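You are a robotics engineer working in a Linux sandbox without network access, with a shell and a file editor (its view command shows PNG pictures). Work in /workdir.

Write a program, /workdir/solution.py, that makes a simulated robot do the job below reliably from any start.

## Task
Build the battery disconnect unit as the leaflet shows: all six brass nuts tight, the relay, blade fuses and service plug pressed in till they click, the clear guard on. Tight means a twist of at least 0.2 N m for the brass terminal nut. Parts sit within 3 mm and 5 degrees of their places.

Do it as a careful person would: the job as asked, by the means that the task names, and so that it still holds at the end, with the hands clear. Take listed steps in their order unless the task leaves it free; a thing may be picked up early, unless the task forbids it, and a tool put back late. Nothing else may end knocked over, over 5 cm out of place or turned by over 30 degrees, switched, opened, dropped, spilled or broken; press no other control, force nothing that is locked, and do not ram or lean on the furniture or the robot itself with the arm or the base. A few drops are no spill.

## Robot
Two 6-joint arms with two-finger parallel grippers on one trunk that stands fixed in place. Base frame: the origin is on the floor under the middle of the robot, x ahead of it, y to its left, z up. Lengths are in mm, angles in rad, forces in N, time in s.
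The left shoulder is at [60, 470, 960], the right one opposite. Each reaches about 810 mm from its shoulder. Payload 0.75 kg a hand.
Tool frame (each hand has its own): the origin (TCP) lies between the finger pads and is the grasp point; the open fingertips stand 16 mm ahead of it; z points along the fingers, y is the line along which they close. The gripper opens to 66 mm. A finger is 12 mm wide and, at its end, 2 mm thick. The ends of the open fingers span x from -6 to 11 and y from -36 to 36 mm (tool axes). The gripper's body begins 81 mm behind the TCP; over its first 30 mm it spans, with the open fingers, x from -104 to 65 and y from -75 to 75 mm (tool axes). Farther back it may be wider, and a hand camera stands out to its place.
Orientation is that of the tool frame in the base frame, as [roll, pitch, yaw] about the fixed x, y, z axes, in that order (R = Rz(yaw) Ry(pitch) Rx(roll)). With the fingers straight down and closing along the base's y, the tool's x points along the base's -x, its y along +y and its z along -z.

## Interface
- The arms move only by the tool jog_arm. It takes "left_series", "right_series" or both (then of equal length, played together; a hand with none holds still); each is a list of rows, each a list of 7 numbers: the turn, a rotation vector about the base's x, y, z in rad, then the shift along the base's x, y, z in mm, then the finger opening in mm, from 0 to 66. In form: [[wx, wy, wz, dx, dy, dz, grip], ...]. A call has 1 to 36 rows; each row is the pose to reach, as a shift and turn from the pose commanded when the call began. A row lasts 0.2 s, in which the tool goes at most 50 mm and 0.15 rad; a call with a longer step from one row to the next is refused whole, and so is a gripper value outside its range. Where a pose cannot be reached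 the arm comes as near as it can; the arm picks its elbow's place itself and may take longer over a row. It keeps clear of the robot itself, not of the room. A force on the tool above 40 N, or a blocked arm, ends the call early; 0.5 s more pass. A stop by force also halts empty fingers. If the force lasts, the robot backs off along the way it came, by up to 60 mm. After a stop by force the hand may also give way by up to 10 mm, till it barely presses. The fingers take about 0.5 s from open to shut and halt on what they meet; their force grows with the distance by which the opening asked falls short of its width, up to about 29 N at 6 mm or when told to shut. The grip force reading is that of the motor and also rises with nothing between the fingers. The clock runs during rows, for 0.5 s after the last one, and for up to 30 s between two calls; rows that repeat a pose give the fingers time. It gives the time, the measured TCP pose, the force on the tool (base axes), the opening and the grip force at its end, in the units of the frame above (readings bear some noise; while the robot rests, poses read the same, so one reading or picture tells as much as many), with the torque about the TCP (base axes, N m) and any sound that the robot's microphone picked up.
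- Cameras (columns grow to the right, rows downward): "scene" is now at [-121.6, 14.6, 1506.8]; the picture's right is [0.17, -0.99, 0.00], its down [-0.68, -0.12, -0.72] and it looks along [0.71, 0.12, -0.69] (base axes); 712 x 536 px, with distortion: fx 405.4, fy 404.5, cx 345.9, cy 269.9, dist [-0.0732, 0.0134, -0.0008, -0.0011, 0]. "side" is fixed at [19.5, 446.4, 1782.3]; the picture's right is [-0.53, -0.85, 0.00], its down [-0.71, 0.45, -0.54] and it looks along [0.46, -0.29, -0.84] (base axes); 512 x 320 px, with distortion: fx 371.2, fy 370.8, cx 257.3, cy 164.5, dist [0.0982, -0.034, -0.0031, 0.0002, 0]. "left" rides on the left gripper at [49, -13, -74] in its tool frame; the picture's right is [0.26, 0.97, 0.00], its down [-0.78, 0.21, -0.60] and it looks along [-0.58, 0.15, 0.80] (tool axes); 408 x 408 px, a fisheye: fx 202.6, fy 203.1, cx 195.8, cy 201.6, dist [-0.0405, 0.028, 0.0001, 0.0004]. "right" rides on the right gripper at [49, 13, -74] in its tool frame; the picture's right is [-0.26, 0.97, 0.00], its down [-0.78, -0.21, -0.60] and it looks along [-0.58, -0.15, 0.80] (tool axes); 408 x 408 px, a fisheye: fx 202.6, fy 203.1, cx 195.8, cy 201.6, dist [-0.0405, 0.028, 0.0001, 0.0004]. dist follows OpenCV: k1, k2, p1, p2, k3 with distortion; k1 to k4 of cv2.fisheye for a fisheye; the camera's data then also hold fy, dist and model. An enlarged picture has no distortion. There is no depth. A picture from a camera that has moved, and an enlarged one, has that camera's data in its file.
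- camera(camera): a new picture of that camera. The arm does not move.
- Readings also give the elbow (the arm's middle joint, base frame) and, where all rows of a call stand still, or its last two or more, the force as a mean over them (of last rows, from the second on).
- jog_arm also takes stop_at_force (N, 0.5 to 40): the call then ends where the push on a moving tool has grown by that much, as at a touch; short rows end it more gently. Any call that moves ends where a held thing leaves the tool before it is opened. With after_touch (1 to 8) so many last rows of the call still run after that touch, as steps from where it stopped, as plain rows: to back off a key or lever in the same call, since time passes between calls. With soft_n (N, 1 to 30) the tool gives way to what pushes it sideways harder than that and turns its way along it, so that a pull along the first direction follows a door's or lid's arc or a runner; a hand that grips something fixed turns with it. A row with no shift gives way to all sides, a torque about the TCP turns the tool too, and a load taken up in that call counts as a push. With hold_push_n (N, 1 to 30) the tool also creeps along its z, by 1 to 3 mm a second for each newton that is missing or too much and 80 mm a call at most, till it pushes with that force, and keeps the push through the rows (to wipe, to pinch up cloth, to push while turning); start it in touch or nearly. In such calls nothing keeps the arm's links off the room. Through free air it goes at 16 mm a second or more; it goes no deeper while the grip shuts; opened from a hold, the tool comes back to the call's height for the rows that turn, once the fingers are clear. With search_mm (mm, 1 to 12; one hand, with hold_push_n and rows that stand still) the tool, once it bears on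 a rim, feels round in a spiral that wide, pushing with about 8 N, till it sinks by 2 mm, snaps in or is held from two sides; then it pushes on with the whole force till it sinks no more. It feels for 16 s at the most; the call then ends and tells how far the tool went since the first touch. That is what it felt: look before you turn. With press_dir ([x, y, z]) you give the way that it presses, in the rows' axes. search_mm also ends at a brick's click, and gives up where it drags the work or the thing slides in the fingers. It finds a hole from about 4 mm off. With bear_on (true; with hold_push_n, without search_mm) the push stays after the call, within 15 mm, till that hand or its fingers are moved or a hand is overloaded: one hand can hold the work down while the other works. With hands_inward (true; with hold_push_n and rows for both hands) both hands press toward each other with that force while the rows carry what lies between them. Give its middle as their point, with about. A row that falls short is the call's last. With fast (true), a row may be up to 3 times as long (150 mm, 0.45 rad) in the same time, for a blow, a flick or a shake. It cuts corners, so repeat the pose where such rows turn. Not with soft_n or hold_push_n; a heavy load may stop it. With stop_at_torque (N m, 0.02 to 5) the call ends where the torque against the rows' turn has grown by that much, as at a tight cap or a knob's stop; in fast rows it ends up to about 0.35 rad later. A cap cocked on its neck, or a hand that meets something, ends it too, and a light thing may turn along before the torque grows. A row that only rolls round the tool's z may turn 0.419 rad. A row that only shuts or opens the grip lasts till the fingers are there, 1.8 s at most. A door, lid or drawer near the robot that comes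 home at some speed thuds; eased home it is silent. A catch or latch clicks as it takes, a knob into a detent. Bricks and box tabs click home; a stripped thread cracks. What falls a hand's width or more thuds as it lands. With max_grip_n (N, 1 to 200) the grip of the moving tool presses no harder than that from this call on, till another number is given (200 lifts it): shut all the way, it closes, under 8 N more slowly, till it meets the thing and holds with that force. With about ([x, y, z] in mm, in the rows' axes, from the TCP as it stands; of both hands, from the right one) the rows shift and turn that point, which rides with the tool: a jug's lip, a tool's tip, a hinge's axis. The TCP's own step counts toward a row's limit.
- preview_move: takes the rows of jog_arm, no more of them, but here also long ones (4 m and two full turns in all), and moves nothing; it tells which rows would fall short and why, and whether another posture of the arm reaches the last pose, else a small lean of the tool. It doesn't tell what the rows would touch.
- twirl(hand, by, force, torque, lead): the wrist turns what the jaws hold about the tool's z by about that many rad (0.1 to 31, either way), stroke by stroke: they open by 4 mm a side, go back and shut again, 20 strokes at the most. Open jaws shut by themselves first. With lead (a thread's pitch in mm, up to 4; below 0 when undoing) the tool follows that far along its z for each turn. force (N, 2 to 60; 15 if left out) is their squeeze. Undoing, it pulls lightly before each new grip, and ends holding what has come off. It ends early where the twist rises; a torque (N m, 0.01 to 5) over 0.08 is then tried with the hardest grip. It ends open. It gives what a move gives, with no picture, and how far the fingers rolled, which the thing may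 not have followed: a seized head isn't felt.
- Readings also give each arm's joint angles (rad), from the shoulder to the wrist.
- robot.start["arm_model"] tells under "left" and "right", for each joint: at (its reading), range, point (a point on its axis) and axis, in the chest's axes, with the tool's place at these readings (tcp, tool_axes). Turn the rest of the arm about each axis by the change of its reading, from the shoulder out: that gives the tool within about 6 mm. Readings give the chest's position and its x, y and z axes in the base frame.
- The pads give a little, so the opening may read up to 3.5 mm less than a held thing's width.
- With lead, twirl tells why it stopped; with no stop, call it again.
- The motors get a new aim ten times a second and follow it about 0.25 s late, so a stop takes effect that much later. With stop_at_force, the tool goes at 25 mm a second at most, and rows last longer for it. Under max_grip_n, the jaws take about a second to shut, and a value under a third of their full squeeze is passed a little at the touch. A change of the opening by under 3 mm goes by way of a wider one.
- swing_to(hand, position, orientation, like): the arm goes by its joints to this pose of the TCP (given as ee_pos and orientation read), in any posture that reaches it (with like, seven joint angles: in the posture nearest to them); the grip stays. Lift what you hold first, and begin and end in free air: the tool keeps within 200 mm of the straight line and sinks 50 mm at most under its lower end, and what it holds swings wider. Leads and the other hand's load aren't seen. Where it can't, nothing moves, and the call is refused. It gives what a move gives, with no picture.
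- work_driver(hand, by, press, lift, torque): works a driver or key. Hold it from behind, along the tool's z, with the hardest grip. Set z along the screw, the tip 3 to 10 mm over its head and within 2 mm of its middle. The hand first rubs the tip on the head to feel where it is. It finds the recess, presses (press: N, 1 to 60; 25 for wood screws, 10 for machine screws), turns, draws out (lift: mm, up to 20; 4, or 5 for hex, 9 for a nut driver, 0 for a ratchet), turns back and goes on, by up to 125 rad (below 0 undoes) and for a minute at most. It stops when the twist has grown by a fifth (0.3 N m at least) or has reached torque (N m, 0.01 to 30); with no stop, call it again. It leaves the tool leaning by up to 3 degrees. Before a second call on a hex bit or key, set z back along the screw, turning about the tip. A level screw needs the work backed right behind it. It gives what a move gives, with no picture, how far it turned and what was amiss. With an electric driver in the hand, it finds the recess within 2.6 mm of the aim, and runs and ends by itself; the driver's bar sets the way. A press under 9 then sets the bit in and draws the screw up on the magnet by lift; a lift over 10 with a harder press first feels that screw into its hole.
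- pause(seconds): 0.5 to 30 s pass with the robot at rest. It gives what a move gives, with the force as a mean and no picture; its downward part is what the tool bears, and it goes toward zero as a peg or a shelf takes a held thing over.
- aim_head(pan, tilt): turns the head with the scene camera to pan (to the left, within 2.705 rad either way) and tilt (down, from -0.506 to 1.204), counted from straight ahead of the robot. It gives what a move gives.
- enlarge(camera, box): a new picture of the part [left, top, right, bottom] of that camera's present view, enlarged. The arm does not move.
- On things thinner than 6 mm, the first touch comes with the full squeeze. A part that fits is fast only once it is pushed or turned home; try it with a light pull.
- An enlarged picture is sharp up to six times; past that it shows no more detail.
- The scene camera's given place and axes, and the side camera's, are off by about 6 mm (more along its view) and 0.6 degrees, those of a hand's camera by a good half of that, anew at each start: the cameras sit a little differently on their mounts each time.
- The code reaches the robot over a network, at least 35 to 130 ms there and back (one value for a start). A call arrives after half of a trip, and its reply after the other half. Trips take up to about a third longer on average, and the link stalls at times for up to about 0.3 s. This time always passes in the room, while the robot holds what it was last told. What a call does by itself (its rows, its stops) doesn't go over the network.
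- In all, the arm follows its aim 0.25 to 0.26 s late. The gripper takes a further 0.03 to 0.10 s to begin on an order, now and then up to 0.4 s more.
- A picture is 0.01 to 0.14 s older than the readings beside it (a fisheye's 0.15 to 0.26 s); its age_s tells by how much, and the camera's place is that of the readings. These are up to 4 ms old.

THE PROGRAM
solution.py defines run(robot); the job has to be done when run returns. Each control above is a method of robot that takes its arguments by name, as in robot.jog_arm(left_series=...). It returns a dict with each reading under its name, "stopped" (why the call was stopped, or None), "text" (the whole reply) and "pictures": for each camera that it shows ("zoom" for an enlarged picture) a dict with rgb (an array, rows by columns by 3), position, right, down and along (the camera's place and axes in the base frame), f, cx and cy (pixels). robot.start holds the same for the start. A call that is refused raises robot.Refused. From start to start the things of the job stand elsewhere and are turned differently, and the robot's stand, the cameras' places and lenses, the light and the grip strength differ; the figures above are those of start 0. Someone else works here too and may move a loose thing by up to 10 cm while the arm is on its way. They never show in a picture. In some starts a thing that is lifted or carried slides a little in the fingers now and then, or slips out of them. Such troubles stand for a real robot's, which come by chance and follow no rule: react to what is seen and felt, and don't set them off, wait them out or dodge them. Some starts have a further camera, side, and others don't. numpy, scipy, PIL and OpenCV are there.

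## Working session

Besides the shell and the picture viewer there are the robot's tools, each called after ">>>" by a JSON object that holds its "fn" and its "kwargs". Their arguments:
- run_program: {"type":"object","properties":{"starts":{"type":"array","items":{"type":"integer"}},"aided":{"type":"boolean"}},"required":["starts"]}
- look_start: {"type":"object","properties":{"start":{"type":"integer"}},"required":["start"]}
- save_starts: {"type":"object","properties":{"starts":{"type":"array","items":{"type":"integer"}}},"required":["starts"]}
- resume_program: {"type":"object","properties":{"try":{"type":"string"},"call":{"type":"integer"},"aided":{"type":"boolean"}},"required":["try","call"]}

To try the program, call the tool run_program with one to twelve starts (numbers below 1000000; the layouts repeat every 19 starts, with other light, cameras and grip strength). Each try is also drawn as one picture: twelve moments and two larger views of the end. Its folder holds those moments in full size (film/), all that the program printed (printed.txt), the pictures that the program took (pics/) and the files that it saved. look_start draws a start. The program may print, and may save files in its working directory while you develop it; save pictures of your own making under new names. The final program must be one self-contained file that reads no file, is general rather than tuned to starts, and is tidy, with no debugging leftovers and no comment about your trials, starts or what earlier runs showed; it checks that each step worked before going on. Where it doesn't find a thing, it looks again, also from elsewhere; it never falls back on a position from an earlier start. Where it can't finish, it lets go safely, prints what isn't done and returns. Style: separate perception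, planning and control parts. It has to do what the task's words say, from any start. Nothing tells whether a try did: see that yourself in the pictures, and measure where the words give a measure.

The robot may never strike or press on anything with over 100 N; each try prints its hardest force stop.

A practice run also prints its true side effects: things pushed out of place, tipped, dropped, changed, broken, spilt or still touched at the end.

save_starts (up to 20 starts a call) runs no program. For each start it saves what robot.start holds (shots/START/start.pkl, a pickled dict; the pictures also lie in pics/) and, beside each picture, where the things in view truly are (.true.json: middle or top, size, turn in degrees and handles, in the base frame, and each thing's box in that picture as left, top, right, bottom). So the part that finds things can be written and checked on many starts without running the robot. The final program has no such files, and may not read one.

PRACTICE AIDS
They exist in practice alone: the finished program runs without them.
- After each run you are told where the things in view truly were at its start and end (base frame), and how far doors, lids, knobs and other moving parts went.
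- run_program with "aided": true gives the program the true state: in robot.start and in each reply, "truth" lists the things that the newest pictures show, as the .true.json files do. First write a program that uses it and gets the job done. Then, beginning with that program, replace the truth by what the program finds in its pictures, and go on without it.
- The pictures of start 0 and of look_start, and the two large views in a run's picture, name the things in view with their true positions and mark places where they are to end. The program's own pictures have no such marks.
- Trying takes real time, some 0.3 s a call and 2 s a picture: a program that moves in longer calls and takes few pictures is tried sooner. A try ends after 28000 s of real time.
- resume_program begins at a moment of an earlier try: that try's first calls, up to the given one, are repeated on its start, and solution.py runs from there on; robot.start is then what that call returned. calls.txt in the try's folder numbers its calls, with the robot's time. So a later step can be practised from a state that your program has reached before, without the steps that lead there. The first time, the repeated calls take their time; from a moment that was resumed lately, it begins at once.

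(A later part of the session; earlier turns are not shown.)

View /workdir/tmp/a.png

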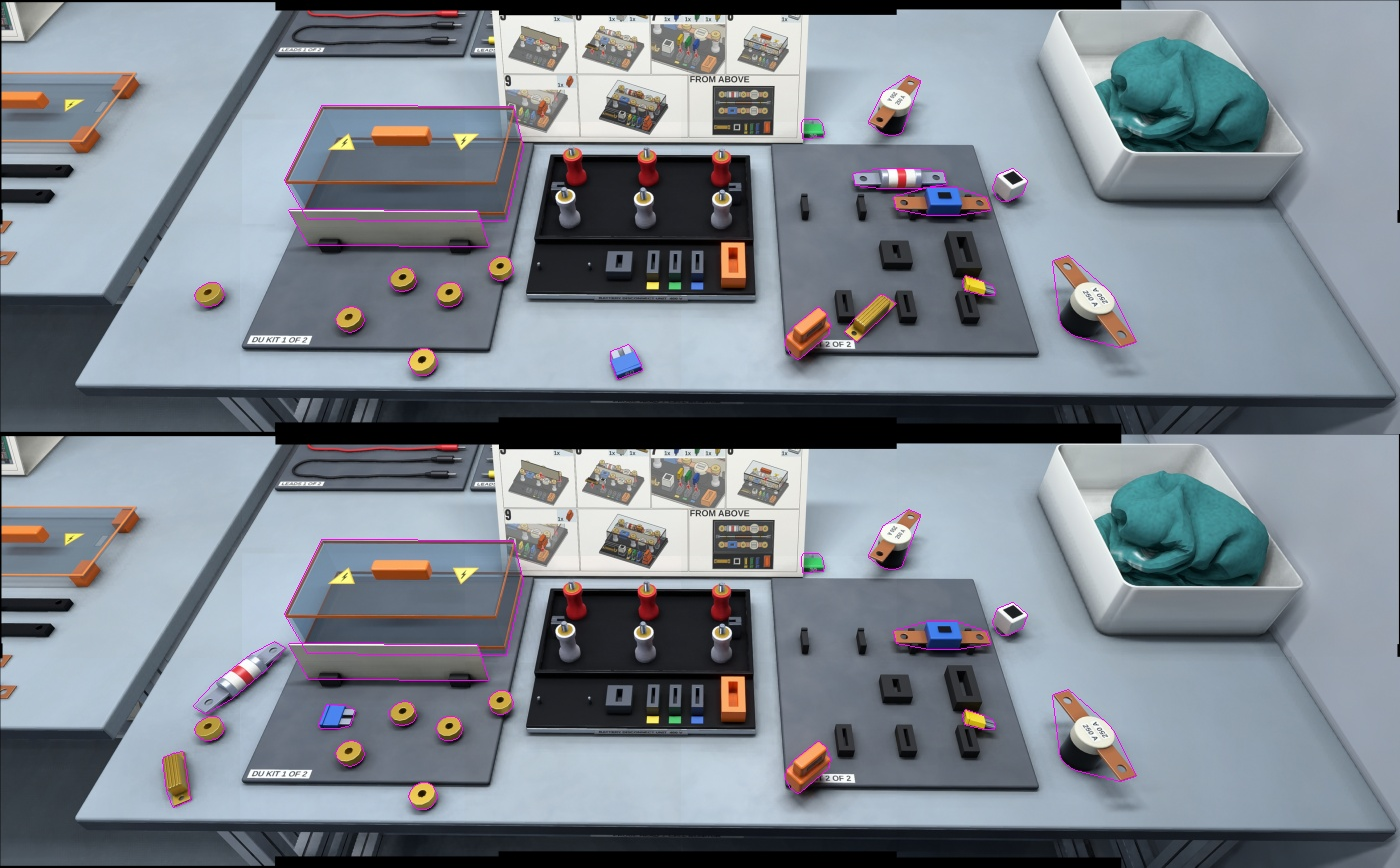

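```bash
cd /workdir; cat src/i_planning.py
```

```text
from i_holds import *  # build: drop
from scipy.optimize import linear_sum_assignment  # build: import

# ----------------------------------------------------------------------------
# Planning: moves, regrasps and ways that keep clear of everything
# ----------------------------------------------------------------------------

# For each arm and hold: what it costs, how wide the fingers open for it, and the tool's pose.
Ways = namedtuple("Ways", "costs openings tools")
NO_PLAN = np.inf, None


def lies_in(thing, zone):
    return zone.shape.gap(apply(thing.pose, thing.shape.skin(5.0)), 1).min() < 0


class Planner:
    REGRASP = 3.0       # the cost of setting a thing down and taking it anew
    DEAR = 14.0         # a plan that costs more is worth a wider search

    def __init__(self, world, arms):
        self.world, self.arms = world, arms
        self.holds = functools.cache(Holds)

    def relief(self, without=(), more=()):
        return Relief(self.world.bodies(without) + self.world.furniture + list(more), self.world.bench_z)

    def _ways(self, kind, tools, relief, plays, lift=LIFT):
        """The ways to bring a hand to these poses, one for each of a kind's holds. plays: how far off the fingers may stand."""
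        holds, ways = self.holds(kind), Ways(*np.full((2, len(self.arms), len(tools)), np.inf), np.array([tools] * len(self.arms)))
        for arm, costs, openings in zip(self.arms, ways.costs, ways.openings):
            usable = from_above(tools, kind)
            costs[usable] = posture_cost(arm, tools[usable], lift, kind.weight) + holds.costs[usable] / 2
            usable = np.isfinite(costs)
            extra, openings[usable] = relief.access(arm, tools[usable], holds.widths[usable], holds.widest[usable], plays)
            costs[usable] += extra
        return ways

    def _starts(self, thing, relief, shunned, skewed):
        """The ways to take the thing where it lies, also askew if so told; those like a shunned attempt cost more."""
        holds = self.holds(thing.kind)
        best = self._ways(thing.kind, thing.pose @ holds.poses, relief, (6.0, 3.0))
        yaws = (0,) if thing.kind.level else (0, -15, 15, -30, 30)
        for yaw, lean in list(itertools.product(yaws, (0, -10, 10, -20, 20)))[1:] if skewed else ():
            ways = self._ways(thing.kind, askew(thing.pose @ holds.poses, yaw, lean), relief, (9.0, 6.0))
            ways.costs[:] += 1 + math.hypot(yaw, lean) / 10
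            better = ways.costs < best.costs
            better[better] = clear_of(thing.shape, inverse(thing.pose) @ ways.tools[better], np.maximum(ways.openings - 3, holds.widths + 2)[better])
            for old, new in zip(best, ways):
                old[better] = new[better]
        for tried in (tried for tried in shunned if tried.kind is thing.kind and norm(tried.spot - thing.middle()) < 15):
            a = self.arms.index(tried.arm)
            best.costs[a, np.einsum("ij,hij->h", tried.axes, best.tools[a, :, :3, :3]) > 2.85] += 4
        return best

    def ends(self, place, chassis, relief):
        """For each arm and hold: what it costs to put a thing into its place with the chassis at this pose, and by which of its turns."""
        goals = np.array([chassis @ place.pose @ make_pose(turn) for turn in place.kind.turns])
        costs = np.array([self._ways(place.kind, T @ self.holds(place.kind).poses, relief, (3.0,), place.depth + 15).costs for T in goals])
        return 1.3 * costs.min(0), goals[costs.argmin(0)]

    def _at_rest(self, kind, R):
        """For each arm and hold: about what it costs on the bare bench, when a thing lies turned by R."""
        holds, costs = self.holds(kind), np.full((len(self.arms), len(self.holds(kind).poses)), np.inf)
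        tools = shift(500, 0, self.world.bench_z) @ self._lying(kind, R) @ holds.poses
        usable, bare = from_above(tools, kind), Relief([], self.world.bench_z)
        for arm, row in zip(self.arms, costs):
            row[usable] = holds.costs[usable] / 2 + bare.access(arm, tools[usable], holds.widths[usable], holds.widest[usable], (4.5,))[0]
        return costs, slant_cost(tools)

    def _with_regrasp(self, kind, ends):
        """The costs of ends, where the same arm may set the thing down once more on the way."""
        options = [ends]
        for R in RESTS[kind]:
            there = sum(self._at_rest(kind, R))
            options.append(there + (there + ends).min(1, keepdims=True) + self.REGRASP + 1)
        return np.min(options, 0)

    def _move(self, thing, starts, way, goal, final):
        holds, (a, h) = self.holds(thing.kind), np.unravel_index(way, starts.costs.shape)
        return Move(thing, self.arms[a], inverse(thing.pose) @ starts.tools[a, h], holds.poses[h], holds.widths[h], starts.openings[a, h], goal, final)

    def _chain(self, thing, place, shunned, ignored=()):
        """The cost of the cheapest chain of moves that takes the thing to its place, and the first of them."""
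        relief = self.relief([thing, *ignored])
        ends, goals = self.ends(place, self.world.chassis.pose, relief)
        for skewed in (False, True):
            starts = self._starts(thing, relief, shunned, skewed)
            direct = starts.costs + ends
            best = direct.min(), self._move(thing, starts, direct.argmin(), goals.reshape(-1, 4, 4)[direct.argmin()], True)
            for regrasps in (1, 2):
                if best[0] > regrasps * (self.REGRASP + 2):
                    onward = ends if regrasps == 1 else self._with_regrasp(thing.kind, ends)
                    cost, move = self._to_rest(thing, starts, onward, bound=best[0] - self.REGRASP)
                    best = (cost + self.REGRASP, move) if move else best
            if best[0] < self.DEAR:
                break
        return best if best[0] < np.inf else NO_PLAN

    def next_move(self, thing, place, shunned=()):
        """The next move toward having the thing in its place, which may be to take another one out of the way; or None."""
        cost, move = self._chain(thing, place, shunned)
        self.cost = cost  # build: drop
        if cost > self.DEAR:
            centres = np.array([thing.middle(), apply(self.world.chassis.pose @ place.pose, thing.shape.middle)])
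            apart = {other: np.linalg.norm(centres - other.middle(), axis=1).min() for other in self.world.things if other is not thing and not other.place}
            near = sorted((other for other in apart if apart[other] < 170 + other.shape.radius), key=apart.get)
            for count in range(1, len(near) + 1):
                if self._chain(thing, place, shunned, near[:count])[0] < cost - 2 * self.REGRASP:
                    zones = [Body(Shape([drum(x, y, span(self.world.bench_z, 2 * FLOOR), 320, "clear")]), np.eye(4)) for x, y, _ in centres]
                    return self.aside(near[count - 1], zones, shunned) or move
        return move or self.aside(thing, (), shunned)

    def aside(self, thing, keep_off, shunned, onward=None):
        """A move that sets the thing down somewhere else with room, or None."""
        relief, best = self.relief([thing]), NO_PLAN
        for skewed in (False, True):
            if best[0] > self.DEAR:
                best = self._to_rest(thing, self._starts(thing, relief, shunned, skewed), onward, keep_off)
        return best[1]

    def _to_rest(self, thing, starts, onward, keep_off=(), bound=np.inf):
        """The cost of the cheapest move, under bound, that sets the thing down, and that move. onward: what it then costs to go on with each arm and hold."""
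        relief, best = self.relief([thing] * (onward is not None), keep_off), NO_PLAN
        for rank, R in enumerate(self._faces(thing)):
            cost, way, rest = self._by_rest(thing, R, relief, starts.costs + 0.5 * (rank > 0), onward, min(bound, best[0]))
            if rest is not None:
                best = cost, self._move(thing, starts, way, rest, False)
        return best

    def putting_costs(self, arm, poses, anyhow=False):
        """What it costs the arm to put what it holds, as it holds it, at each of these poses; anyhow: only how far it is from being able to."""
        tools = poses @ inverse(arm.held.grasp)
        gaps = self.relief([arm.held.thing]).hand_gap(arm, shift(z=2) @ tools, arm.width() + 7, 1.0)
        if anyhow:
            return -np.minimum(joint_slack(arm.model.solve(tools)), 0.3) - gaps / 20
        return posture_cost(arm, tools, 20, arm.held.thing.kind.weight) + np.where(gaps > -2, 1 - gaps, np.inf)

    def goal_as_held(self, arm, place, anyhow=False):
        """The least cost of putting the held thing into its place, and the pose on the chassis that has it."""
        goals = np.array([place.pose @ make_pose(turn) for turn in place.kind.turns])
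        costs = self.putting_costs(arm, self.world.chassis.pose @ goals, anyhow)
        return costs.min(), goals[costs.argmin()]

    def put_away(self, arm, keep_off=()):
        """A pose in which the arm can set down what it holds, or None."""
        thing, best = arm.held.thing, NO_PLAN
        for R in self._faces(thing):
            poses, costs = self._rests(thing, R, self.relief([thing], keep_off), [[arm]])
            costs += self.putting_costs(arm, poses)
            if costs.min(initial=np.inf) < best[0]:
                best = costs.min(), poses[costs.argmin()]
        return best[1]

    def off_the_ground(self, thing, tool, opening):
        """The tool's pose at a thing, raised a little if the fingertips would else touch something."""
        poses = np.array([shift(z=z) @ tool for z in np.arange(0, 3.1, 0.5)])
        gaps = self.relief([thing]).finger_gap(poses, opening, 0.7)
        return poses[np.argmax(gaps > gaps.max() - 0.05)]

    def allotment(self, chassis):
        """Which loose thing goes to which empty place, by the places' names, so that the ways are short."""
        filled, result = [thing.place.name for thing in self.world.things if thing.place], {}
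        for kind in PARTS:
            places = [place for place in PLACES if place.kind is kind and place.name not in filled]
            things = [thing for thing in self.world.of_kind(kind) if not thing.place]
            places = places[:len(things)]
            far = np.array([norm(thing.middle() - (chassis @ place.pose)[:3, 3]) for place in places for thing in things])
            result.update({places[p].name: things[t] for p, t in zip(*linear_sum_assignment(far.reshape(len(places), len(things)) ** 2))})
        return result

    @staticmethod
    def _faces(thing):
        """The ways in which the thing can lie, the nearest to its present one first."""
        faces = sorted(RESTS[thing.kind], key=lambda R: -R[2] @ thing.pose[2, :3])
        return faces if not faces or faces[0][2] @ thing.pose[2, :3] > 0.8 else [levelled(thing.pose[:3, :3])] + faces

    @staticmethod
    def _lying(kind, R):
        """The pose in which a thing turned by R rests on the origin."""
        return make_pose(R, -np.r_[(R @ kind.shape.middle)[:2], (kind.shape.hull @ R[2]).min()])

    def _rests(self, thing, R, relief, reachers, most=900):
        """Poses in which the thing, turned by R and any yaw, would lie level and clear, and their costs. reachers: lists of arms, of which one each should be near."""
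        spots = apply(self.world.bench, np.stack(np.meshgrid(np.arange(-540, 541, 20.0), np.arange(-180, 201, 20.0), [0.0]), -1).reshape(-1, 3))
        spots[:, 2], room = self.world.ground(spots), relief.room(spots)
        costs = np.maximum(0, 50 - room) / 30 + np.linalg.norm(spots - thing.middle(), axis=1) / 600 + 0.5 * ~self.world.on_bench(spots, 50)
        far = sum(np.maximum(0, np.min([np.linalg.norm((spots - arm.chain.shoulder)[:, :2], axis=1) for arm in arms], 0) - 500) for arms in reachers)
        chosen = np.array([k for k in np.argsort(costs + far / 60) if room[k] > 18], int)
        turned = np.array([self._lying(thing.kind, rot_z(a * DEG) @ R) for a in range(0, 360, 15)])
        outline = spread(turned, thing.shape.skin(max(6.0, thing.shape.radius / 10)))
        feet = outline[:, outline[0, :, 2] < MAT + 3]
        poses, pose_costs = [], []
        for k in chosen:
            clear = (relief.grown[8].ravel()[relief.cells(outline + spots[k])] < spots[k, 2] + np.maximum(1, outline[..., 2] - 8)).all(1)
            borne = (relief.grown[0].ravel()[relief.cells(1.15 * feet + spots[k])] > spots[k, 2] - 1) & self.world.on_bench(feet + spots[k], 12)
            poses += list(shift(*spots[k]) @ turned[clear & borne.all(1)])
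            pose_costs += [costs[k]] * (len(poses) - len(pose_costs))
            if len(poses) > most:
                break
        return np.array(poses).reshape(-1, 4, 4), np.array(pose_costs)

    def _by_rest(self, thing, R, relief, first, last, bound):
        """The cheapest rest, under bound, at which a hold of those in first gives way to one in last: its cost, that first hold, and its pose."""
        kind, holds, best = thing.kind, self.holds(thing.kind), (bound, None, None)
        (plain, slant), stages = self._at_rest(kind, R), []
        for ways in (first,) if last is None else (first, last):
            options = []
            for arm, costs in zip(self.arms, ways + plain):
                order = [h for h in np.argsort(costs + slant)[:70] if costs[h] + slant[h] < bound]
                options += [(arm, holds.poses[order], costs[order])] if order else []
            if not options:
                return best
            stages.append(options)
        poses, costs = self._rests(thing, R, relief, [[arm for arm, _, _ in options] for options in stages])
        hopes = costs + sum(np.min([(posture_cost(arm, poses[:, None] @ grasps, LIFT, kind.weight) + own).min(1) for arm, grasps, own in options], 0) for options in stages)
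        for k in np.argsort(hopes)[:30]:
            if hopes[k] < best[0] - 0.15:
                there = self._ways(kind, poses[k] @ holds.poses, relief, (4.5,)).costs
                cost = costs[k] + (first + there).min() + (0 if last is None else (last + there).min())
                if cost < best[0]:
                    best = cost, (first + there).argmin(), poses[k]
        return best

    def chassis_goal(self):
        """Where the arms reach all of the chassis: drawn up to the bench's front edge."""
        corners = apply(inverse(self.world.bench), self.world.chassis.corners())
        return shift(*self.world.bench[:3, 1] * (BENCH_Y[0] - corners[:, 1].min())) @ self.world.chassis.pose

    def foreseen(self, chassis, places):
        """The relief of the bare bench with the chassis at this pose and these places filled."""
        bodies = [Body(CHASSIS.shape, chassis)] + [Body(place.kind.shape, chassis @ place.pose) for place in places]
        return Relief(bodies + self.world.trays + self.world.furniture, self.world.bench_z)

    def staging_move(self, thing, ends, lane, shunned=()):
        """Before the chassis fills the lane, the one place that both arms reach well: a move that takes the thing
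        out of the lane, or over to the arm that has to fit it. None if there is no need or no way."""
        onward = self._with_regrasp(thing.kind, ends)
        if lies_in(thing, lane):
            return self.aside(thing, [lane], shunned, onward) or self.aside(thing, [lane], shunned)
        near, fitting = self._starts(thing, self.relief([thing]), (), False).costs.min(1), ends.min(1)
        near = near if near.min() < np.inf else np.array([norm(thing.middle() - arm.chain.shoulder) / 10 for arm in self.arms])
        if (near + fitting).min() > near.min() + fitting.min() + 4.5:
            onward[fitting.argmax()] = np.inf
            return self.aside(thing, (), shunned, onward)
        return None

    def lane(self, goal):
        """The room that the chassis needs on its way to goal."""
        corners = np.vstack([apply(T, CHASSIS.shape.hull * (1.06, 1.06, 1)) for T in (self.world.chassis.pose, goal)])
        outline = cv2.boxPoints(cv2.minAreaRect(corners[:, :2].astype(np.float32)))
        return Body(Shape([Piece([(*xy, self.world.bench_z + z) for xy in outline for z in (-5, FLOOR)], "clear")]), np.eye(4))

    def tow_holds(self, goal):
        """Poses in which the two hands hold a post each, well apart, and can draw the chassis to goal."""
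        chassis, options = self.world.chassis, []
        others = [piece for piece in chassis.shape.pieces if piece.points[:, 2].max() < 45 and piece.points[:, 2].min() < FLOOR + 1]
        turns = np.array([rot_z(yaw * DEG) @ rot_y(tilt * DEG) @ rot_x(math.pi) for yaw in range(0, 360, 10) for tilt in range(-45, 46, 5)])
        posts = [Body(Shape([drum(x, y, (FLOOR, STUD_TOP[0]), 24.3, "white")]), chassis.pose) for x in POST_X for y in POST_Y]
        for post in posts:
            relief, centre = self.relief([chassis], [Body(Shape(others), chassis.pose)] + [p for p in posts if p is not post]), post.middle()
            tools = np.array([make_pose(R, centre - 3 * UP - R @ PINCH) for R in turns])
            row = []
            for arm in self.arms:
                costs = posture_cost(arm, tools) + posture_cost(arm, goal @ inverse(chassis.pose) @ tools)
                costs += (np.maximum(0, 1.6 - arm.model.solve(tools)[:, 2]) / 0.25) ** 2 + np.where(relief.hand_gap(arm, tools, 36, 3.0) > 2, 0, np.inf)
                row.append((costs.min(), tools[costs.argmin()], centre))
            options.append(row)
        pairs = [(left[0] + right[0] + max(0, 180 - (left[2] - right[2])[1]) / 30, left[1], right[1])
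                 for (left, _), (_, right) in itertools.permutations(options, 2) if (left[2] - right[2])[1] > 55]
        cost, *tools = min(pairs, key=lambda pair: pair[0])
        if cost == np.inf:
            raise Trouble("the hands can't get hold of the chassis")
        return tools

    def strokes(self, nut, centre):
        """The best way to turn a nut whose place is at this point: the arm, and the tool's poses through a stroke, about the point."""
        relief, best, yaws = self.relief([nut]), (np.inf, None, None), np.array([make_pose(rot_z(a * DEG)) for a in np.arange(0, -720, -STROKE_STEP)])
        for arm, tilt in itertools.product(self.arms, np.array([0, 10, -10, 17, -17, 24, -24, 31, -31, 38, -38, 45, -45]) * DEG):
            R = rot_y(tilt) @ rot_x(math.pi)
            poses = yaws @ make_pose(R, (0, 0, 12) - R @ PINCH)
            q, high = (arm.model.solve(shift(*centre + z * UP) @ poses) for z in (0, 12))
            usable = (np.minimum(joint_slack(q), joint_slack(high)) > 0.03) & (high[:, 2] > 0.8)
            usable[1:] &= np.abs(np.diff(q[:, 5])) < 1
            usable[usable] = relief.hand_gap(arm, shift(*centre) @ poses[usable] @ shift(PINCH[0] * (tilt == 0)), NUT_OPENING, 3.0) > 0.4
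            for first, last in np.flatnonzero(np.diff(np.r_[False, usable, False])).reshape(-1, 2):
                cost = (10 / max(last - first - 1, 0.1) + (0.4 if tilt == 0 else 1)) * (1 + tilt ** 2)
                if last - first > 2 and cost < best[0]:
                    best = cost, arm, poses[first:last]
        if best[1] is None:
            raise Trouble("no arm has room to turn the nut")
        return best[1:]

    @staticmethod
    def lifted(arm, q, height, drawn_in=0):
        """A posture like q with the tool at least so high, and drawn in toward the shoulder by so much, or as the arm's length needs."""
        T = arm.model.pose(q)
        inward = unit((arm.chain.shoulder - T[:3, 3]) * (1, 1, 0))
        for pull in range(drawn_in, 200, 10):
            result = arm.model.solve(shift(*pull * inward + max(0, height - T[2, 3]) * UP) @ T)
            if joint_slack(result) > min(0.02, joint_slack(q) - 0.01) and result[2] > BENT and abs(result[5] - q[5]) < 1:
                return result
        return q

    def route(self, arm, goal, opening, held=None):
        """Joint waypoints from where the arm is to the posture goal, as low as is clear."""
        start, relief, best = arm.joints(), self.relief(held[:1] if held else ()), (-np.inf, None)
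        lowest = max(arm.model.pose(q)[2, 3] for q in (start, goal))
        for rise, pull in [(None, 0)] + sorted(itertools.product((0, 30, 60, 100, 150, 210), (0, 60, 120)), key=sum):
            ups = [self.lifted(arm, q, lowest + rise, by) for q, by in ((start, 0), (start, pull), (goal, pull), (goal, 0)) if rise is not None]
            samples, way = [start], [0.0]
            for corner in ups + [goal]:
                step = arm.chain.jacobian((samples[-1] + corner) / 2) @ (corner - samples[-1])
                length = norm(step[:3]) + 100 * norm(step[3:])
                count = math.ceil(length / 10)
                samples += list(np.linspace(samples[-1], corner, count + 1)[1:])
                way += list(np.linspace(way[-1], way[-1] + length, count + 1)[1:])
            tools, way = np.array([arm.model.pose(q) for q in samples]), np.array(way)
            gaps = relief.hand_gap(arm, tools, opening, 14.0)
            if held:
                gaps = np.minimum(gaps, relief.gap(tools @ held[1], held[0].shape.skin(6.0), 14.0))
            spare = (gaps - np.minimum(12.0, np.minimum(gaps[0] - 3 + way / 12, gaps[-1] - 3 + (way[-1] - way) / 12))).min()
            best = max(best, (spare, samples[1:] or [goal]), key=lambda option: option[0])
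            if spare >= 0:
                break
        if best[0] < -9:
            raise Trouble(f"no clear way for the {arm.side} arm")
        return best[1]

    def lookouts(self, arm, target, count=60):
        """Postures, well clear of everything, from which the hand's camera sees a point."""
        random, tools = np.random.default_rng(0), []
        for _ in range(3000):
            point = target + (random.uniform(-220, 20), -arm.chain.sign * random.uniform(-60, 260), random.uniform(100, 150))
            heading = math.atan2(*(point - arm.chain.shoulder)[1::-1]) + random.uniform(-0.9, 0.9)
            T = make_pose(tool_axes(random.uniform(0, 0.9), heading, random.uniform(-math.pi, math.pi)), point)
            tools += [T] * bool(unit(apply(inverse(T @ arm.model.mount()), target))[2] > 0.85)
        tools = np.array(tools)
        q = arm.model.solve(tools)
        return list(q[(joint_slack(q) > 0.08) & (q[:, 2] > BENT - 0.1) & (self.relief().hand_gap(arm, tools, WIDEST, 36.0) > 30)][:count])
```

```bash
cd /workdir; cat src/g_control.py; sed -n 240,262p runs/043_start35/calls.txt | cut -c1-220; ls runs/043_start35/film | head -30
```

```text
from b_kinematics import *  # build: drop
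from c_fitting import *  # build: drop
from d_models import *  # build: drop
from collections import namedtuple  # build: import

# ----------------------------------------------------------------------------
# Control: moving a soft arm to where it truly is wanted
# ----------------------------------------------------------------------------

WIDEST = 66.0
MOST_ROWS = 36
BENT = 1.1      # with the elbow straighter than this, friction reads as a force near the stop's limit when the arm draws in


# grasp: the thing's pose in the tool frame; width: the opening's reading; origin: the thing's pose before it was taken.
Held = namedtuple("Held", "thing grasp width origin")


class Trouble(Exception):
    """A step did not go as planned."""


class Lost(Trouble):
    """A thing is not where it was believed to be."""

    def __init__(self, thing, how="is not where it was"):
        super().__init__(f"the {thing.kind.name} {how}")
        self.thing = thing


class Link:
    """The calls to the robot, and its latest readings."""

    def __init__(self, robot):
        self.robot, self.readings, self.lenses = robot, robot.start, robot.start["pictures"]
        self.arms, self.sounds = [], []
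        self.calls = 0  # build: drop

    def call(self, name, **arguments):
        self.calls += 1  # build: drop
        try:
            reply = getattr(self.robot, name)(**arguments)
        except self.robot.Refused as refusal:
            raise Trouble(f"the robot refused {name}: {refusal}") from None
        self.sounds += [reply["heard"]] if reply.get("heard") else []
        if reply.get("heard") or reply.get("stopped") and "torque grew" not in reply["stopped"]:  # build: drop
            print("   !", self.calls, name, reply.get("heard"), reply.get("stopped"))  # build: drop
        if "left_ee_pos" in reply:
            self.readings = reply
        return reply

    def shot(self, camera, bounds=None):
        if bounds is None:
            return self.call("camera", camera=camera)["pictures"][camera]
        return self.call("enlarge", camera=camera, box=[int(round(b)) for b in bounds])["pictures"]["zoom"]

    def tool(self, side):
        R = Rotation.from_euler("xyz", self.readings[side + "_orientation"]).as_matrix()
        return make_pose(R, self.readings[side + "_ee_pos"])


class Arm:
    """One arm. A joint rests short of its command by its friction and load, so commands lead the joints' way by that much."""

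    STIFFNESS = 1e3 * np.array([120.0, 165.0, 220.0, 100.0, 100.0, 100.0])        # N mm for each rad

    def __init__(self, link, side):
        self.link, self.side, self.chain = link, side, Chain(side)
        camera = inverse(link.tool(side)) @ Picture.stated_pose(link.lenses[side])
        self.model = Calibration(self.chain, camera)
        self.command = None
        self.way = np.ones(6)      # +1 or -1: the way in which each joint last moved
        self.opening = WIDEST
        self.held = None
        link.arms.append(self)

    def joints(self):
        return self.chain.solve(self.link.tool(self.side))

    def pose(self):
        return self.model.pose(self.joints())

    def eye(self):
        return self.pose() @ self.model.mount()

    def bodies(self, q=None, opening=None):
        """The upper arm, the forearm, the palm and the two fingers."""
        upper, fore, tool = self.model.links(self.joints() if q is None else q)
        return [Body(UPPER_ARM_SHAPE, upper), Body(FOREARM_SHAPE, fore)] + hand_bodies(self.side, tool, self.width() if opening is None else opening)

    def width(self):
        return self.link.readings[self.side + "_gripper_width"]

    def force(self):
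        return np.array(self.link.readings[self.side + "_ft_force"])

    def give(self, q, force, torque=(0, 0, 0)):
        """How far the joints give way when the tool exerts this force (N) and torque (N mm)."""
        return self.chain.jacobian(q).T @ np.r_[force, torque] / self.STIFFNESS

    def lead(self, q, way):
        upper, fore, tool = self.chain.links(q)
        out = np.array([math.cos(q[0]), self.chain.sign * math.sin(q[0]), 0])
        wrist, forearm, hand = (fore[:3, 3] - upper[:3, 3]) @ out / 100, FOREARM * fore[:3, 2] @ out / 100, WRIST_TO_TOOL * tool[:3, 2] @ out / 100
        sag = np.array([0, 0.55 - 5.37 * wrist, -1.9 - 1.74 * (forearm + 0.3 * hand), 0, -hand, 0])
        friction = np.array([2.4, 7.4 + 2.69 * wrist, 7.2, 2.5, 3.6, 2.8])
        load = self.give(q, UP * (self.held.thing.kind.weight if self.held else 0))
        return 1e-3 * (sag + way * friction) + load + 0.45 * way * np.abs(load)

    def resync(self):
        """Makes the commanded pose known, as it is neither at the start nor after a stop of either arm."""
        self.command = self.joints() + self.lead(self.joints(), 0)
        T = self.chain.pose(self.command)
        self.link.call("swing_to", hand=self.side, position=T[:3, 3].tolist(),
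                       orientation=Rotation.from_matrix(T[:3, :3]).as_euler("xyz").tolist())

    def send(self, commands, opening=None, **options):
        """Commands these joint angles, a row each; a step that is too long for a row is cut up. Tells why it was stopped, if it was."""
        self.opening = self.opening if opening is None else float(np.clip(opening, 0, WIDEST))
        steps = [self.command]
        for command in np.clip(commands, JOINT_RANGE[:, 0] + 0.005, JOINT_RANGE[:, 1] - 0.005):
            step = self.chain.jacobian((steps[-1] + command) / 2) @ (command - steps[-1])
            count = int(max(norm(step[:3]) / 44, norm(step[3:]) / (0.138 if norm((command - steps[-1])[:5]) > 1e-9 else 0.41))) + 1
            steps += list(np.linspace(steps[-1], command, count + 1)[1:])
        return play({self: steps[1:]}, **options)

    def rows(self, commands):
        origin = self.chain.pose(self.command)
        return [np.roll(difference(self.chain.pose(q), origin), 3).tolist() + [self.opening] for q in commands]

    def mind_held(self, stop):
        """After a call: keeps track of the thing in the hand."""
        thing = self.held.thing
        thing.pose = self.pose() @ self.held.grasp
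        if self.width() < self.held.width - 4 or stop and f"({self.side} hand): the held thing left" in stop:
            self.held = None
            raise Lost(thing, f"slipped from the {self.side} hand")

    def commands_for(self, targets):
        """The commands under which the joints pass through these angles."""
        commands, farthest = [], self.joints()
        for target in targets:
            moves = ((target - farthest) * self.way > 0) | (np.abs(target - farthest) > 0.0015)
            self.way = np.where(moves, np.where(target > farthest, 1.0, -1.0), self.way)
            farthest = np.where(moves, target, farthest)
            commands.append(target + self.lead(target, self.way))
        return np.array(commands)

    def follow(self, targets, opening=None, **options):
        """Passes through these joint angles, a row each, and comes to rest. Tells why it was stopped, if it was."""
        return self.send(self.commands_for(list(targets) + [targets[-1]]), opening, **options)

    def paced(self, waypoints, speed):
        """Joint angles, one set for each row, along waypoints at up to speed (mm/s), with a soft start and end."""
        points = np.array([self.joints()] + list(waypoints))
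        steps = [self.chain.jacobian((a + b) / 2) @ (b - a) for a, b in zip(points, points[1:])]
        speeds = np.minimum(speed, 25 + 350 * np.maximum(0, (points[1:, 2] + points[:-1, 2]) / 2 - 0.82))
        time = np.r_[0, np.cumsum([max(norm(s[:3]), 300 * norm(s[3:]), 1e-6) for s in steps] / speeds)]
        count = int(time[-1] / 0.2) + 2
        pace = np.minimum(1, np.minimum(np.arange(count) + 1, np.arange(count)[::-1] + 1) / 2)
        return list(np.array([np.interp(np.cumsum(pace) / pace.sum() * time[-1], time, column) for column in points.T]).T)

    def glide(self, waypoints, speed=190.0, opening=None):
        """Goes through joint waypoints in free air. Friction alone may stop a stretched arm, which then goes on more slowly."""
        waypoints = np.array(waypoints)
        for attempt in range(7):
            stop = self.follow(self.paced(waypoints, speed), opening)
            if not stop:
                return self.confirm(self.model.pose(waypoints[-1]), 12.0)
            if attempt > 1 and self.joints()[2] > BENT + 0.3:
                break
            waypoints, speed = waypoints[np.abs(waypoints - self.joints()).sum(1).argmin():], 20 if attempt % 2 else 10
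            if attempt and self.joints()[2] < BENT + 0.15 and waypoints[:, 2].max() > self.joints()[2] + 0.05:
                self._bend_elbow()
                waypoints = waypoints[np.argmax(np.r_[waypoints[:-1, 2] > self.joints()[2], True]):]
        raise Trouble(f"the {self.side} arm was stopped: {stop}")

    def _bend_elbow(self):
        """Lifts by the shoulder while the elbow opens, then bends the elbow while the shoulder sinks: so their friction cancels in the reading."""
        for step in ((-0.19, -0.05), (0.03, 0.25)):
            if self.follow(np.linspace(self.joints(), self.joints() + (0, *step, 0, -sum(step), 0), 8)[1:]):
                break

    def line(self, *poses):
        """Joint waypoints along straight lines from where the tool is through poses."""
        waypoints, last = [], self.pose()
        for T in poses:
            step = difference(T, last)
            count = int(max(norm(step[:3]) / 5, norm(step[3:]) / 0.05)) + 1
            waypoints += [nudge(last, step * (k + 1) / count) for k in range(count)]
            last = T
        return list(self.model.solve(np.array(waypoints)))

    def approach(self, T, start):
        """Comes to T along the fingers, from so far back. Each command lands with an error of its own, so after a bad one it comes again."""
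        aim = T
        for back in (start, 12, 12):
            self.glide(self.line(aim @ shift(z=-back), aim), 40)
            miss = difference(T, self.pose())
            if norm(miss[:3]) < 2.4:
                break
            aim = nudge(aim, 0.5 * miss)
        self.confirm(T, 5.0)

    def near(self, T, within):
        return norm(difference(T, self.pose())[:3]) < within

    def confirm(self, T, within):
        if not self.near(T, within):
            raise Trouble(f"the {self.side} hand did not get to where it was sent")

    def press(self, T, force):
        """Goes on to the pose T, and bears down there with this force."""
        commands = list(self.commands_for(self.paced(self.line(T), 15)))
        push = self.give(self.model.solve(T), -force * UP)
        return self.send(commands + [commands[-1] + share * push for share in np.r_[np.linspace(0, 1, int(force / 2.5) + 2)[1:], 1]])

    def ease(self, q=None):
        """Takes the push off the joints, so that they stay where they are, or creep toward q."""
        q = self.joints() if q is None else q
        self.send([q + self.lead(q, 0)])

    def grip(self, opening, **options):
        """Moves only the fingers."""
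        self.send([self.command], opening, **options)


def play(commands, **options):
    """Sends each arm its joint commands, as many for one as for the other. Tells why they were stopped, if they were."""
    link = next(iter(commands)).link
    for first in range(0, max(map(len, commands.values())), MOST_ROWS):
        batches = {arm: steps[first:first + MOST_ROWS] for arm, steps in commands.items()}
        stop = link.call("jog_arm", **{arm.side + "_series": arm.rows(batch) for arm, batch in batches.items()}, **options)["stopped"]
        for arm, batch in batches.items():
            arm.command = batch[-1]
        for arm in link.arms if stop else ():
            arm.resync()
        for arm in (arm for arm in batches if arm.held):
            arm.mind_held(stop)
        if stop:
            return stop
    return None
240 340.8 s enlarge
241 340.8 s enlarge
242 340.9 s enlarge
243 350.3 s jog_arm
244 352.5 s jog_arm
245 353.4 s jog_arm
246 361.3 s jog_arm
247 362.0 s jog_arm
248 364.1 s jog_arm
249 365.1 s jog_arm
250 372.9 s jog_arm
251 375.2 s jog_arm
252 375.9 s jog_arm
253 377.2 s jog_arm
254 378.1 s jog_arm
255 379.9 s jog_arm
256 381.6 s jog_arm
257 383.4 s jog_arm
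258 389.8 s jog_arm
259 396.6 s jog_arm
260 396.6 s enlarge
261 396.9 s enlarge
262 402.1 s jog_arm
00_0s.png
01_116s.png
02_306s.png
03_556s.png
04_954s.png
05_1310s.png
06_1887s.png
07_2205s.png
08_2535s.png
09_2743s.png
10_3016s.png
11_3224s.png
```

```bash
cd /workdir; cat dev/rig.py; cat src/i_holds.py
```

```text
"""helpers for experiments with the real modules"""
import sys,pickle,time,os,glob,io
sys.path[:0]=['/workdir/dev','/workdir/src','/workdir/tmp']
try:
    from k_job import *
except ModuleNotFoundError:
    from j_skills import *
from viz import overlay,label,sheet,plot
np.set_printoptions(precision=2,suppress=True,linewidth=200)
K=np.r_[1,1,1,57.3,57.3,57.3]
def things(r):
    t=r['truth']; return t['things'] if isinstance(t,dict) else t
def _named():
    N={}
    for k in [CHASSIS,*TRAYS,*PARTS]: N['kind '+k.name]=k; N['shape '+k.name]=k.shape
    for p in PLACES: N['place '+p.name]=p
    N['none']=None; N['deck']=DECK; N['leaflet']=LEAFLET; N['tub']=TUB
    return N
class _P(pickle.Pickler):
    def persistent_id(self,o): return 'none' if isinstance(o,(Fit,Picture)) else self.ids.get(id(o))
class _U(pickle.Unpickler):
    def persistent_load(self,n): return self.named[n]
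def checkpoint(w,tag):
    for t in w.world.things+[w.world.chassis]: t.debug=None
    w.eyes.last=None
    N=_named(); N['robot']=w.link.robot; N['holds']=w.planner.holds
    with open(f'ck_{w.link.calls:04d}_{tag}.pkl','wb') as f:
        p=_P(f); p.ids={id(v):k for k,v in N.items() if v is not None}; p.dump(w)
def restore(robot,path):
    w=_restore(robot,path)
    for a in w.arms: a.way=np.where(a.way>0,1.,-1.)
    w.link.__dict__.setdefault("sounds",[]); w.link.arms=w.arms
    return w
def _restore(robot,path):
    path=sorted(glob.glob(path if path[0]=='/' else '/workdir/runs/'+path))[-1]
    with open(path,'rb') as f:
        u=_U(f); u.named=_named(); u.named['robot']=robot; u.named['holds']=functools.cache(Holds); w=u.load()
    if robot is not None and 'left_ee_pos' in robot.start:
        d=max(norm(np.array(robot.start[s+'_ee_pos'])-w.link.readings[s+'_ee_pos']) for s in SIDES)
        if d>0.3: print('RESTORE differs',d)
    return w
_n=[0]
def show(fit,tag,size=360,bodies=None):
    """saves the overlays of a fit"""
    ims=[]
    for pic in dict.fromkeys(p for p,b in fit.pairs):
        bs=[b for p,b in fit.pairs if p is pic]
        ims.append(label(overlay(pic,bs,fit.scene(pic),size,'all',most=500),tag+' '+' '.join('%.2f/%d'%fit.quality(b,pic) for b in bs[:3])))
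    _n[0]+=1; cv2.imwrite(f'f{_n[0]:03d}_{tag.split()[0]}.jpg',np.hstack(ims)[...,::-1])
def snap(pics,tag,size=400):
    ims=[label(cv2.resize(p.rgb,(int(size*p.size[0]/p.size[1]),size),interpolation=cv2.INTER_AREA),tag) for p in pics]
    _n[0]+=1; cv2.imwrite(f'f{_n[0]:03d}_{tag.split()[0]}.jpg',np.hstack(ims)[...,::-1])
def keep_scene(pic,eyes):
    _n[0]+=1; k=1400/pic.size[0]; im=cv2.resize(np.minimum(pic.rgb,255).astype(np.uint8),None,fx=k,fy=k,interpolation=cv2.INTER_AREA)
    for t in eyes.world.things:
        cv2.polylines(im,[cv2.convexHull((pic.project(t.corners())*k).astype(np.int32))],True,(0,255,255) if t.place else (255,0,255),1)
    cv2.imwrite(f'f{_n[0]:03d}_stock.jpg',im[...,::-1])
def start_number(): return int(os.getcwd().split('start')[-1])
def go(w):
    import resource,traceback
    try: w.run()
    except Exception: traceback.print_exc(file=sys.stdout); print('CRASH')
    print('rss',resource.getrusage(0).ru_maxrss//1024,'cpu %.0f'%time.process_time()); print('\n'*3+' '*2500)

# ---- logging of moves (dev only)
LOG=[]
def _patch():
    follow,confirm=Arm.follow,Arm.confirm
    def f(s,targets,opening=None,**o):
        q0=s.joints(); held=s.held; r=None
        try:
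            r=follow(s,targets,opening,**o); return r
        finally:
            LOG.append(dict(call=s.link.calls,side=s.side,q0=q0,target=np.array(targets[-1]),n=len(targets),command=np.array(s.command),way=s.way.copy(),q=s.joints(),held=held and held.thing.kind.name,
                grasp=held and held.grasp,force=s.force(),stop=r,who=[sys._getframe(k).f_code.co_name for k in (1,2,3)]))
    def c(s,T,within):
        d=difference(T,s.pose())
        if norm(d[:3])>min(within,3.0): print('   miss',sys._getframe(1).f_code.co_name,sys._getframe(2).f_code.co_name,d*K,'q',s.joints(),'dq',1e3*(s.model.solve(T)-s.joints()),'way',s.way,'F',s.force())
        return confirm(s,T,within)
    Arm.follow,Arm.confirm=f,c
_patch()
_go=go
def go(w):
    _go(w); pickle.dump(LOG,open('log.pkl','wb'))

# ---- dev runs end after an hour of the robot's time
LIMIT=[3700]
_call=Link.call
def _limited(s,name,**a):
    if s.readings['clock']>LIMIT[0]: raise RuntimeError('dev time limit')
    return _call(s,name,**a)
Link.call=_limited
from h_sight import *  # build: drop

# ----------------------------------------------------------------------------
# Planning: how each thing can be held, and where it belongs
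# ----------------------------------------------------------------------------

PINCH = np.array([3.0, 0.0, 11.0])      # where the pads bear, in the tool frame
HOVER = 42.0                            # a hand comes to a hold, and leaves it, from so far back
LIFT = 30.0                             # a thing is lifted straight up by so much
SURE_LIFT = 13.8                        # with much more torque on it (N m), the shoulder no longer rises
PITCH = 1.25                            # of the studs' thread
STROKE_STEP = 7.5                       # between the poses of a stroke (degrees)
BLADE = 7.9                             # how wide a fuse's blade is
NUT_OPENING = 34.0                      # how far the fingers open between two strokes

# room: how far off the open fingers may stand at the most.
Grip = namedtuple("Grip", "centre axis width cost room", defaults=[0.0, WIDEST])
# depth: how far the thing sinks in from where it first meets the chassis; sights: where it does so; entered: the depth that shows it is in.
Place = namedtuple("Place", "name kind pose depth sights entered clicks", defaults=[2.5, False])
# pick: the tool's pose in the thing's frame as the fingers shut; hold: the same once the thing has turned to the fingers.
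Move = namedtuple("Move", "thing arm pick hold width opening goal final")
# A thing of this kind, at this spot, was to be taken by this arm with its tool's axes so.
Attempt = namedtuple("Attempt", "kind spot arm axes")


def around(axis, start, degrees):
    return [rot_exp(axis * a * DEG) @ start for a in degrees]


GRIPS = {
    CONTACTOR: [Grip((0, 0, 38), axis, 41.4, 2 * axis[0] ** 2) for axis in around(UP, Y_AXIS, (0, -18, 18, -34, 34))]
    + [Grip((0, 0, z), axis, 41.4, cost) for axis in around(UP, Y_AXIS, range(0, 180, 15)) for z, cost in ((24, 2.0), (14, 4.0))],
    SENSOR: [Grip((0, 0, 2), Y_AXIS, 29.8), Grip((0, 0, 8), X_AXIS, 39.4, 0.8), Grip((0, 0, 0), UP, 22, 0.5)],
    MAIN_FUSE: [Grip((0, 0, 0), axis, 25.8) for axis in around(X_AXIS, Y_AXIS, range(0, 180, 12))] + [Grip((0, 0, z), X_AXIS, 51.6, 2.0) for z in (-11, 11)],
    NUT: [Grip((0, 0, 11.5), axis, 26.8) for axis in around(UP, X_AXIS, range(15, 180, 30))] + [Grip((0, 0, 8), UP, 16, 3.0)]
    + [Grip((0, 0, 7.5), axis, 26.8, 3.0) for axis in around(UP, X_AXIS, (15, 75, 135))],
    BARRIER: [Grip((x, 0, 55), Y_AXIS, 3, abs(x) / 12) for x in (0, -20, 20, -35, 35)],
    RELAY: [Grip((0, 0, 27), axis, 27.7) for axis in (X_AXIS, Y_AXIS)],
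    RESISTOR: [Grip((0, 0, 11), Y_AXIS, 15.8), Grip((0, 0, 11), X_AXIS, 47.8, 0.3), Grip((0, 0, 8.9), UP, 17.8, 0.5)]
    + [Grip((0, y, z), X_AXIS, 47.8, 3.0) for y in (-5, 5) for z in (7, 9.5)],
    **{kind: [Grip((x, 0, 26), Y_AXIS, 28.7, abs(x) / 8) for x in (0, -2.4, 2.4, -4.4, 4.4)] + [Grip((0, 0, 27), X_AXIS, 7.2, 0.2)]
       + [Grip((x, y, 16.9), UP, 33.8, 3.0 + abs(y) / 4) for x in (-3.6, 3.6) for y in (0, -7, 7)]
       + [Grip((x, 0, z), Y_AXIS, 28.7, 4.0) for x in (-4.4, 4.4) for z in (14, 33)]
       + [Grip((x, y, 1.5), Y_AXIS, BLADE, 14.0, 3.0) for x in (-4.4, 4.4) for y in (-6.85, 6.85)] for kind in BLADE_FUSES},
    GUARD: [Grip((x, 0, 86), Y_AXIS, 16, abs(x) / 20) for x in (0, -14, 14)],
    PLUG: [Grip((0, 0, 48), X_AXIS, 13.8), Grip((0, 0, 48), Y_AXIS, 39.5), Grip((0, 0, 28), Y_AXIS, 47.6, 0.6), Grip((0, 0, 29), X_AXIS, 23.7, 0.3)],
}

RESTS = {
    CONTACTOR: UPRIGHT + ON_SIDE, SENSOR: UPRIGHT + ON_SIDE, NUT: UPRIGHT + ON_SIDE, BARRIER: [], RELAY: ON_FACE + ON_SIDE, RESISTOR: UPRIGHT + ON_SIDE,
    MAIN_FUSE: [rot_x(a * DEG) for a in range(0, 360, 60)], PLUG: UPRIGHT + ON_FACE, GUARD: UPRIGHT, **{kind: ON_FACE for kind in BLADE_FUSES},
}

BAR_ENDS = np.array([(-47.5, 0, 0), (47.5, 0, 0)])
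BARS = [Place("back contactor", CONTACTOR, shift(47.5, POST_Y[1], FLOOR), 15.2, BAR_ENDS + 45 * UP),
        Place("front contactor", CONTACTOR, shift(47.5, POST_Y[0], FLOOR), 15.2, BAR_ENDS + 45 * UP),
        Place("main fuse", MAIN_FUSE, shift(-47.5, POST_Y[1], 64.5), 12.2, BAR_ENDS),
        Place("current sensor", SENSOR, shift(-47.5, POST_Y[0], 68.3), 12.2, BAR_ENDS - 4 * UP)]
NUTS = [Place(f"{row} {column} nut", NUT, shift(x, y, top - 8.9), 9.8, [6 * UP], 1.3)
        for row, y in zip(("back", "front"), POST_Y[::-1]) for column, x, top in zip(("left", "middle", "right"), POST_X, STUD_TOP)]
PLATE = Place("barrier plate", BARRIER, shift(0, 36, FLOOR), 25.6, [(-108, 0, 0), (108, 0, 0)])
SMALL_PARTS = [Place("relay", RELAY, shift(-26, SOCKET_Y, 20.7), 10.8, [4 * UP], clicks=True),
               Place("resistor", RESISTOR, shift(-92.1, SOCKET_Y, FLOOR), 10.4, [(-30, 0, 0), (30, 0, 0)])]
SMALL_PARTS += [Place(kind.name, kind, shift(x, SOCKET_Y, 19.5), 12, [4 * UP], clicks=True) for kind, x in zip(BLADE_FUSES, FUSE_X.values())]
COVER = Place("guard", GUARD, shift(0, 36, FLOOR), 9.8, [(x, y, 10) for x in (-127, 127) for y in (-67, 67)])
SERVICE = Place("service plug", PLUG, shift(108, SOCKET_Y, 19.5), 16, [6 * UP], clicks=True)
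PLACES = [*BARS, *NUTS, PLATE, *SMALL_PARTS, COVER, SERVICE]

PALM_POINTS = {side: shape.skin(12.0) for side, shape in PALM_SHAPES.items()}
FINGER_POINTS = FINGER_SHAPES[1].skin(5.0)
FINGER_MARGINS = (16 - FINGER_POINTS[:, 2]) / 45


def spread(poses, points):
    """The points as each of the poses carries them."""
    return np.asarray(points, np.float32) @ poses[..., :3, :3].swapaxes(-1, -2).astype(np.float32) + poses[..., None, :3, 3].astype(np.float32)


def finger_frames(tools, openings):
    """The frames in which FINGER_POINTS give the two fingers of each tool."""
    frames = np.array([tools, tools * (1, -1, 1, 1)])
    frames[..., 3] += frames[..., 1] * np.asarray(openings)[..., None] / 2
    return frames


def backed(tools, by=HOVER):
    """Poses of the tool, drawn back along its fingers."""
    return tools @ shift(z=-by)


def clear_of(shape, tools, openings):
    """For each pose of the tool in a shape's frame: whether the hand keeps out of the shape."""
    parts = [*spread(finger_frames(tools, openings), FINGER_POINTS), *(spread(tools, points) for points in PALM_POINTS.values())]
    return np.array([shape.gap(points, 1.0).min() > 0 for points in np.concatenate(parts, 1)], bool)


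def askew(tools, yaw, lean):
    """Poses of the tool, turned about their pinch: about the upright, and so that one finger goes lower than the other."""
    axes, result = unit(np.cross(tools[:, :3, 1], UP)), tools.copy()
    result[:, :3, :3] = rot_z(yaw * DEG) @ Rotation.from_rotvec(axes * lean * DEG).as_matrix() @ tools[:, :3, :3]
    result[:, :3, 3] += (tools - result)[:, :3, :3] @ PINCH + 0.1 * abs(lean) * UP
    return result


class Holds:
    """The ways to hold a kind of thing: poses of the tool in the thing's frame, with the width between the fingers and a cost."""

    def __init__(self, kind):
        holds = []
        for grip in GRIPS[kind]:
            start = -UP if abs(grip.axis[2]) < 1e-6 else X_AXIS
            for z, y in itertools.product(around(grip.axis, start, np.arange(0, 360, 7.5)), (grip.axis, -grip.axis)):
                R = np.c_[np.cross(y, z), y, z]
                holds.append((make_pose(R, grip.centre - R @ PINCH), grip.width, grip.cost, min(WIDEST, grip.width + 2 * grip.room)))
        poses, widths, costs, widest = (np.array(column) for column in zip(*holds))
        clear = clear_of(kind.shape, poses, widths + 2)
        self.poses, self.widths, self.costs, self.widest = poses[clear], widths[clear], costs[clear], widest[clear]


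def from_above(tools, kind):
    """Which poses of the tool point downward enough, with the fingers side by side. For a heavy thing it may lie flatter, which spares the shoulder."""
    return (tools[..., 2, 2] < -math.cos((76 if kind is CONTACTOR else 56) * DEG)) & (np.abs(tools[..., 2, 1]) < math.sin(33 * DEG))


def slant_cost(tools):
    return (np.arccos(np.clip(-tools[..., 2, 2], -1, 1)) / (42 * DEG)) ** 2 + (tools[..., 2, 1] / 0.33) ** 2


def posture_cost(arm, tools, lift=LIFT, weight=0.0):
    """How awkward it is for the arm to hold its tool at these poses; inf where it can't, or can't lift it from there."""
    q = arm.model.solve(tools)
    slack = np.minimum(joint_slack(q), joint_slack(arm.model.solve(shift(z=lift) @ tools)))
    stretch = (np.maximum(0, BENT + 0.25 - q[..., 2]) / 0.3) ** 2 + weight * (np.maximum(0, BENT + 0.1 - q[..., 2]) / 0.3) ** 2
    stretch += (np.maximum(0, shoulder_load(q, weight) - SURE_LIFT) / 0.2) ** 2
    cost = slant_cost(tools) + 1.2 * np.exp(-np.abs(slack) / 0.05) + stretch
    return np.where(slack > 0.012, cost, np.inf)


class Relief:
    """The height of what stands on the bench, in cells of 1 mm, and the same grown sideways: it tells how far points keep from it."""

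    CORNER, SIZE = np.array([150, -780], np.float32), (720, 1560)
    RADII = (0, 1, 2, 3, 5, 8, 14, 24, 40)

    def __init__(self, bodies, bench_z):
        height = np.full(self.SIZE[::-1], bench_z, np.float32)
        pieces = [apply(body.pose, piece.points) for body in bodies for piece in body.shape.pieces if piece.face is None]
        for points in sorted(pieces, key=lambda points: points[:, 2].max()):
            outline = cv2.convexHull(np.round(16 * (points[:, :2] - self.CORNER)).astype(np.int32))
            cv2.fillConvexPoly(height, outline, points[:, 2].max(), shift=4)
        self.grown = {0: height}
        for radius in range(1, self.RADII[-1] + 1):
            height = cv2.dilate(height, cv2.getStructuringElement(cv2.MORPH_CROSS if radius % 2 else cv2.MORPH_RECT, (3, 3)))
            if radius in self.RADII:
                self.grown[radius] = height

    def cells(self, points):
        x, y = (np.clip(points[..., k] - self.CORNER[k] + 0.5, 0, self.SIZE[k] - 1).astype(np.int32) for k in (0, 1))
        return y * self.SIZE[0] + x

    def gap(self, poses, points, limit, margins=0.0):
        """For each pose: the least gap, less its margin, of the points that it carries; up to limit, and below 0 for a touch."""
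        least = []
        for some in np.array_split(poses.reshape(-1, 4, 4), poses.size // 8000 + 1):
            carried = spread(some, points)
            cells, z = self.cells(carried).ravel(), carried[..., 2].ravel()
            gaps, near = np.full(len(z), -np.inf, np.float32), slice(None)
            for radius in self.RADII[min(np.searchsorted(self.RADII, limit + np.max(margins)), len(self.RADII) - 1)::-1]:
                gaps[near] = np.maximum(gaps[near], np.minimum(radius, z[near] - self.grown[radius].ravel()[cells[near]]))
                near = np.arange(len(z))[near][gaps[near] < radius]
            least.append((gaps.reshape(len(some), len(points)) - margins).min(1, initial=limit))
        return np.concatenate(least).reshape(poses.shape[:-2])

    def palm_gap(self, arm, tools, limit):
        return self.gap(tools, PALM_POINTS[arm.side], limit, 4.0)

    def finger_gap(self, tools, openings, limit):
        return self.gap(finger_frames(tools, openings), FINGER_POINTS, limit, FINGER_MARGINS).min(0)

    def hand_gap(self, arm, tools, openings, limit):
        return np.minimum(self.palm_gap(arm, tools, limit), self.finger_gap(tools, openings, limit))

    def access(self, arm, tools, widths, widest, plays):
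        """What it costs to bring open fingers to these poses, inf where there is no room, and how wide they then open."""
        tools = shift(z=1.2) @ tools
        palm = np.minimum(self.palm_gap(arm, tools, 3.0), self.palm_gap(arm, backed(tools), 3.0))
        costs, openings = [], np.array([np.minimum(widest, widths + 2 * play) for play in plays])
        shut = self.finger_gap(tools, widths + 3, 0.0) > -1.0
        for play, opening in zip(plays, openings):
            gap = np.minimum(palm, self.finger_gap(tools, opening, 3.0))
            costs.append(np.where(shut & (gap > 0.4), 0.3 * (3 - gap) + 0.1 * (plays[0] - play), np.inf))
        return np.min(costs, 0), np.choose(np.argmin(costs, 0), openings)

    def room(self, points):
        """How far points lie from any thing or step of the ground."""
        level = self.grown[0]
        free = (self.grown[1] < level + 1) & (level < level.min() + MAT + 1)
        return cv2.distanceTransform(free.astype(np.uint8), cv2.DIST_L2, 3).ravel()[self.cells(points)]
```

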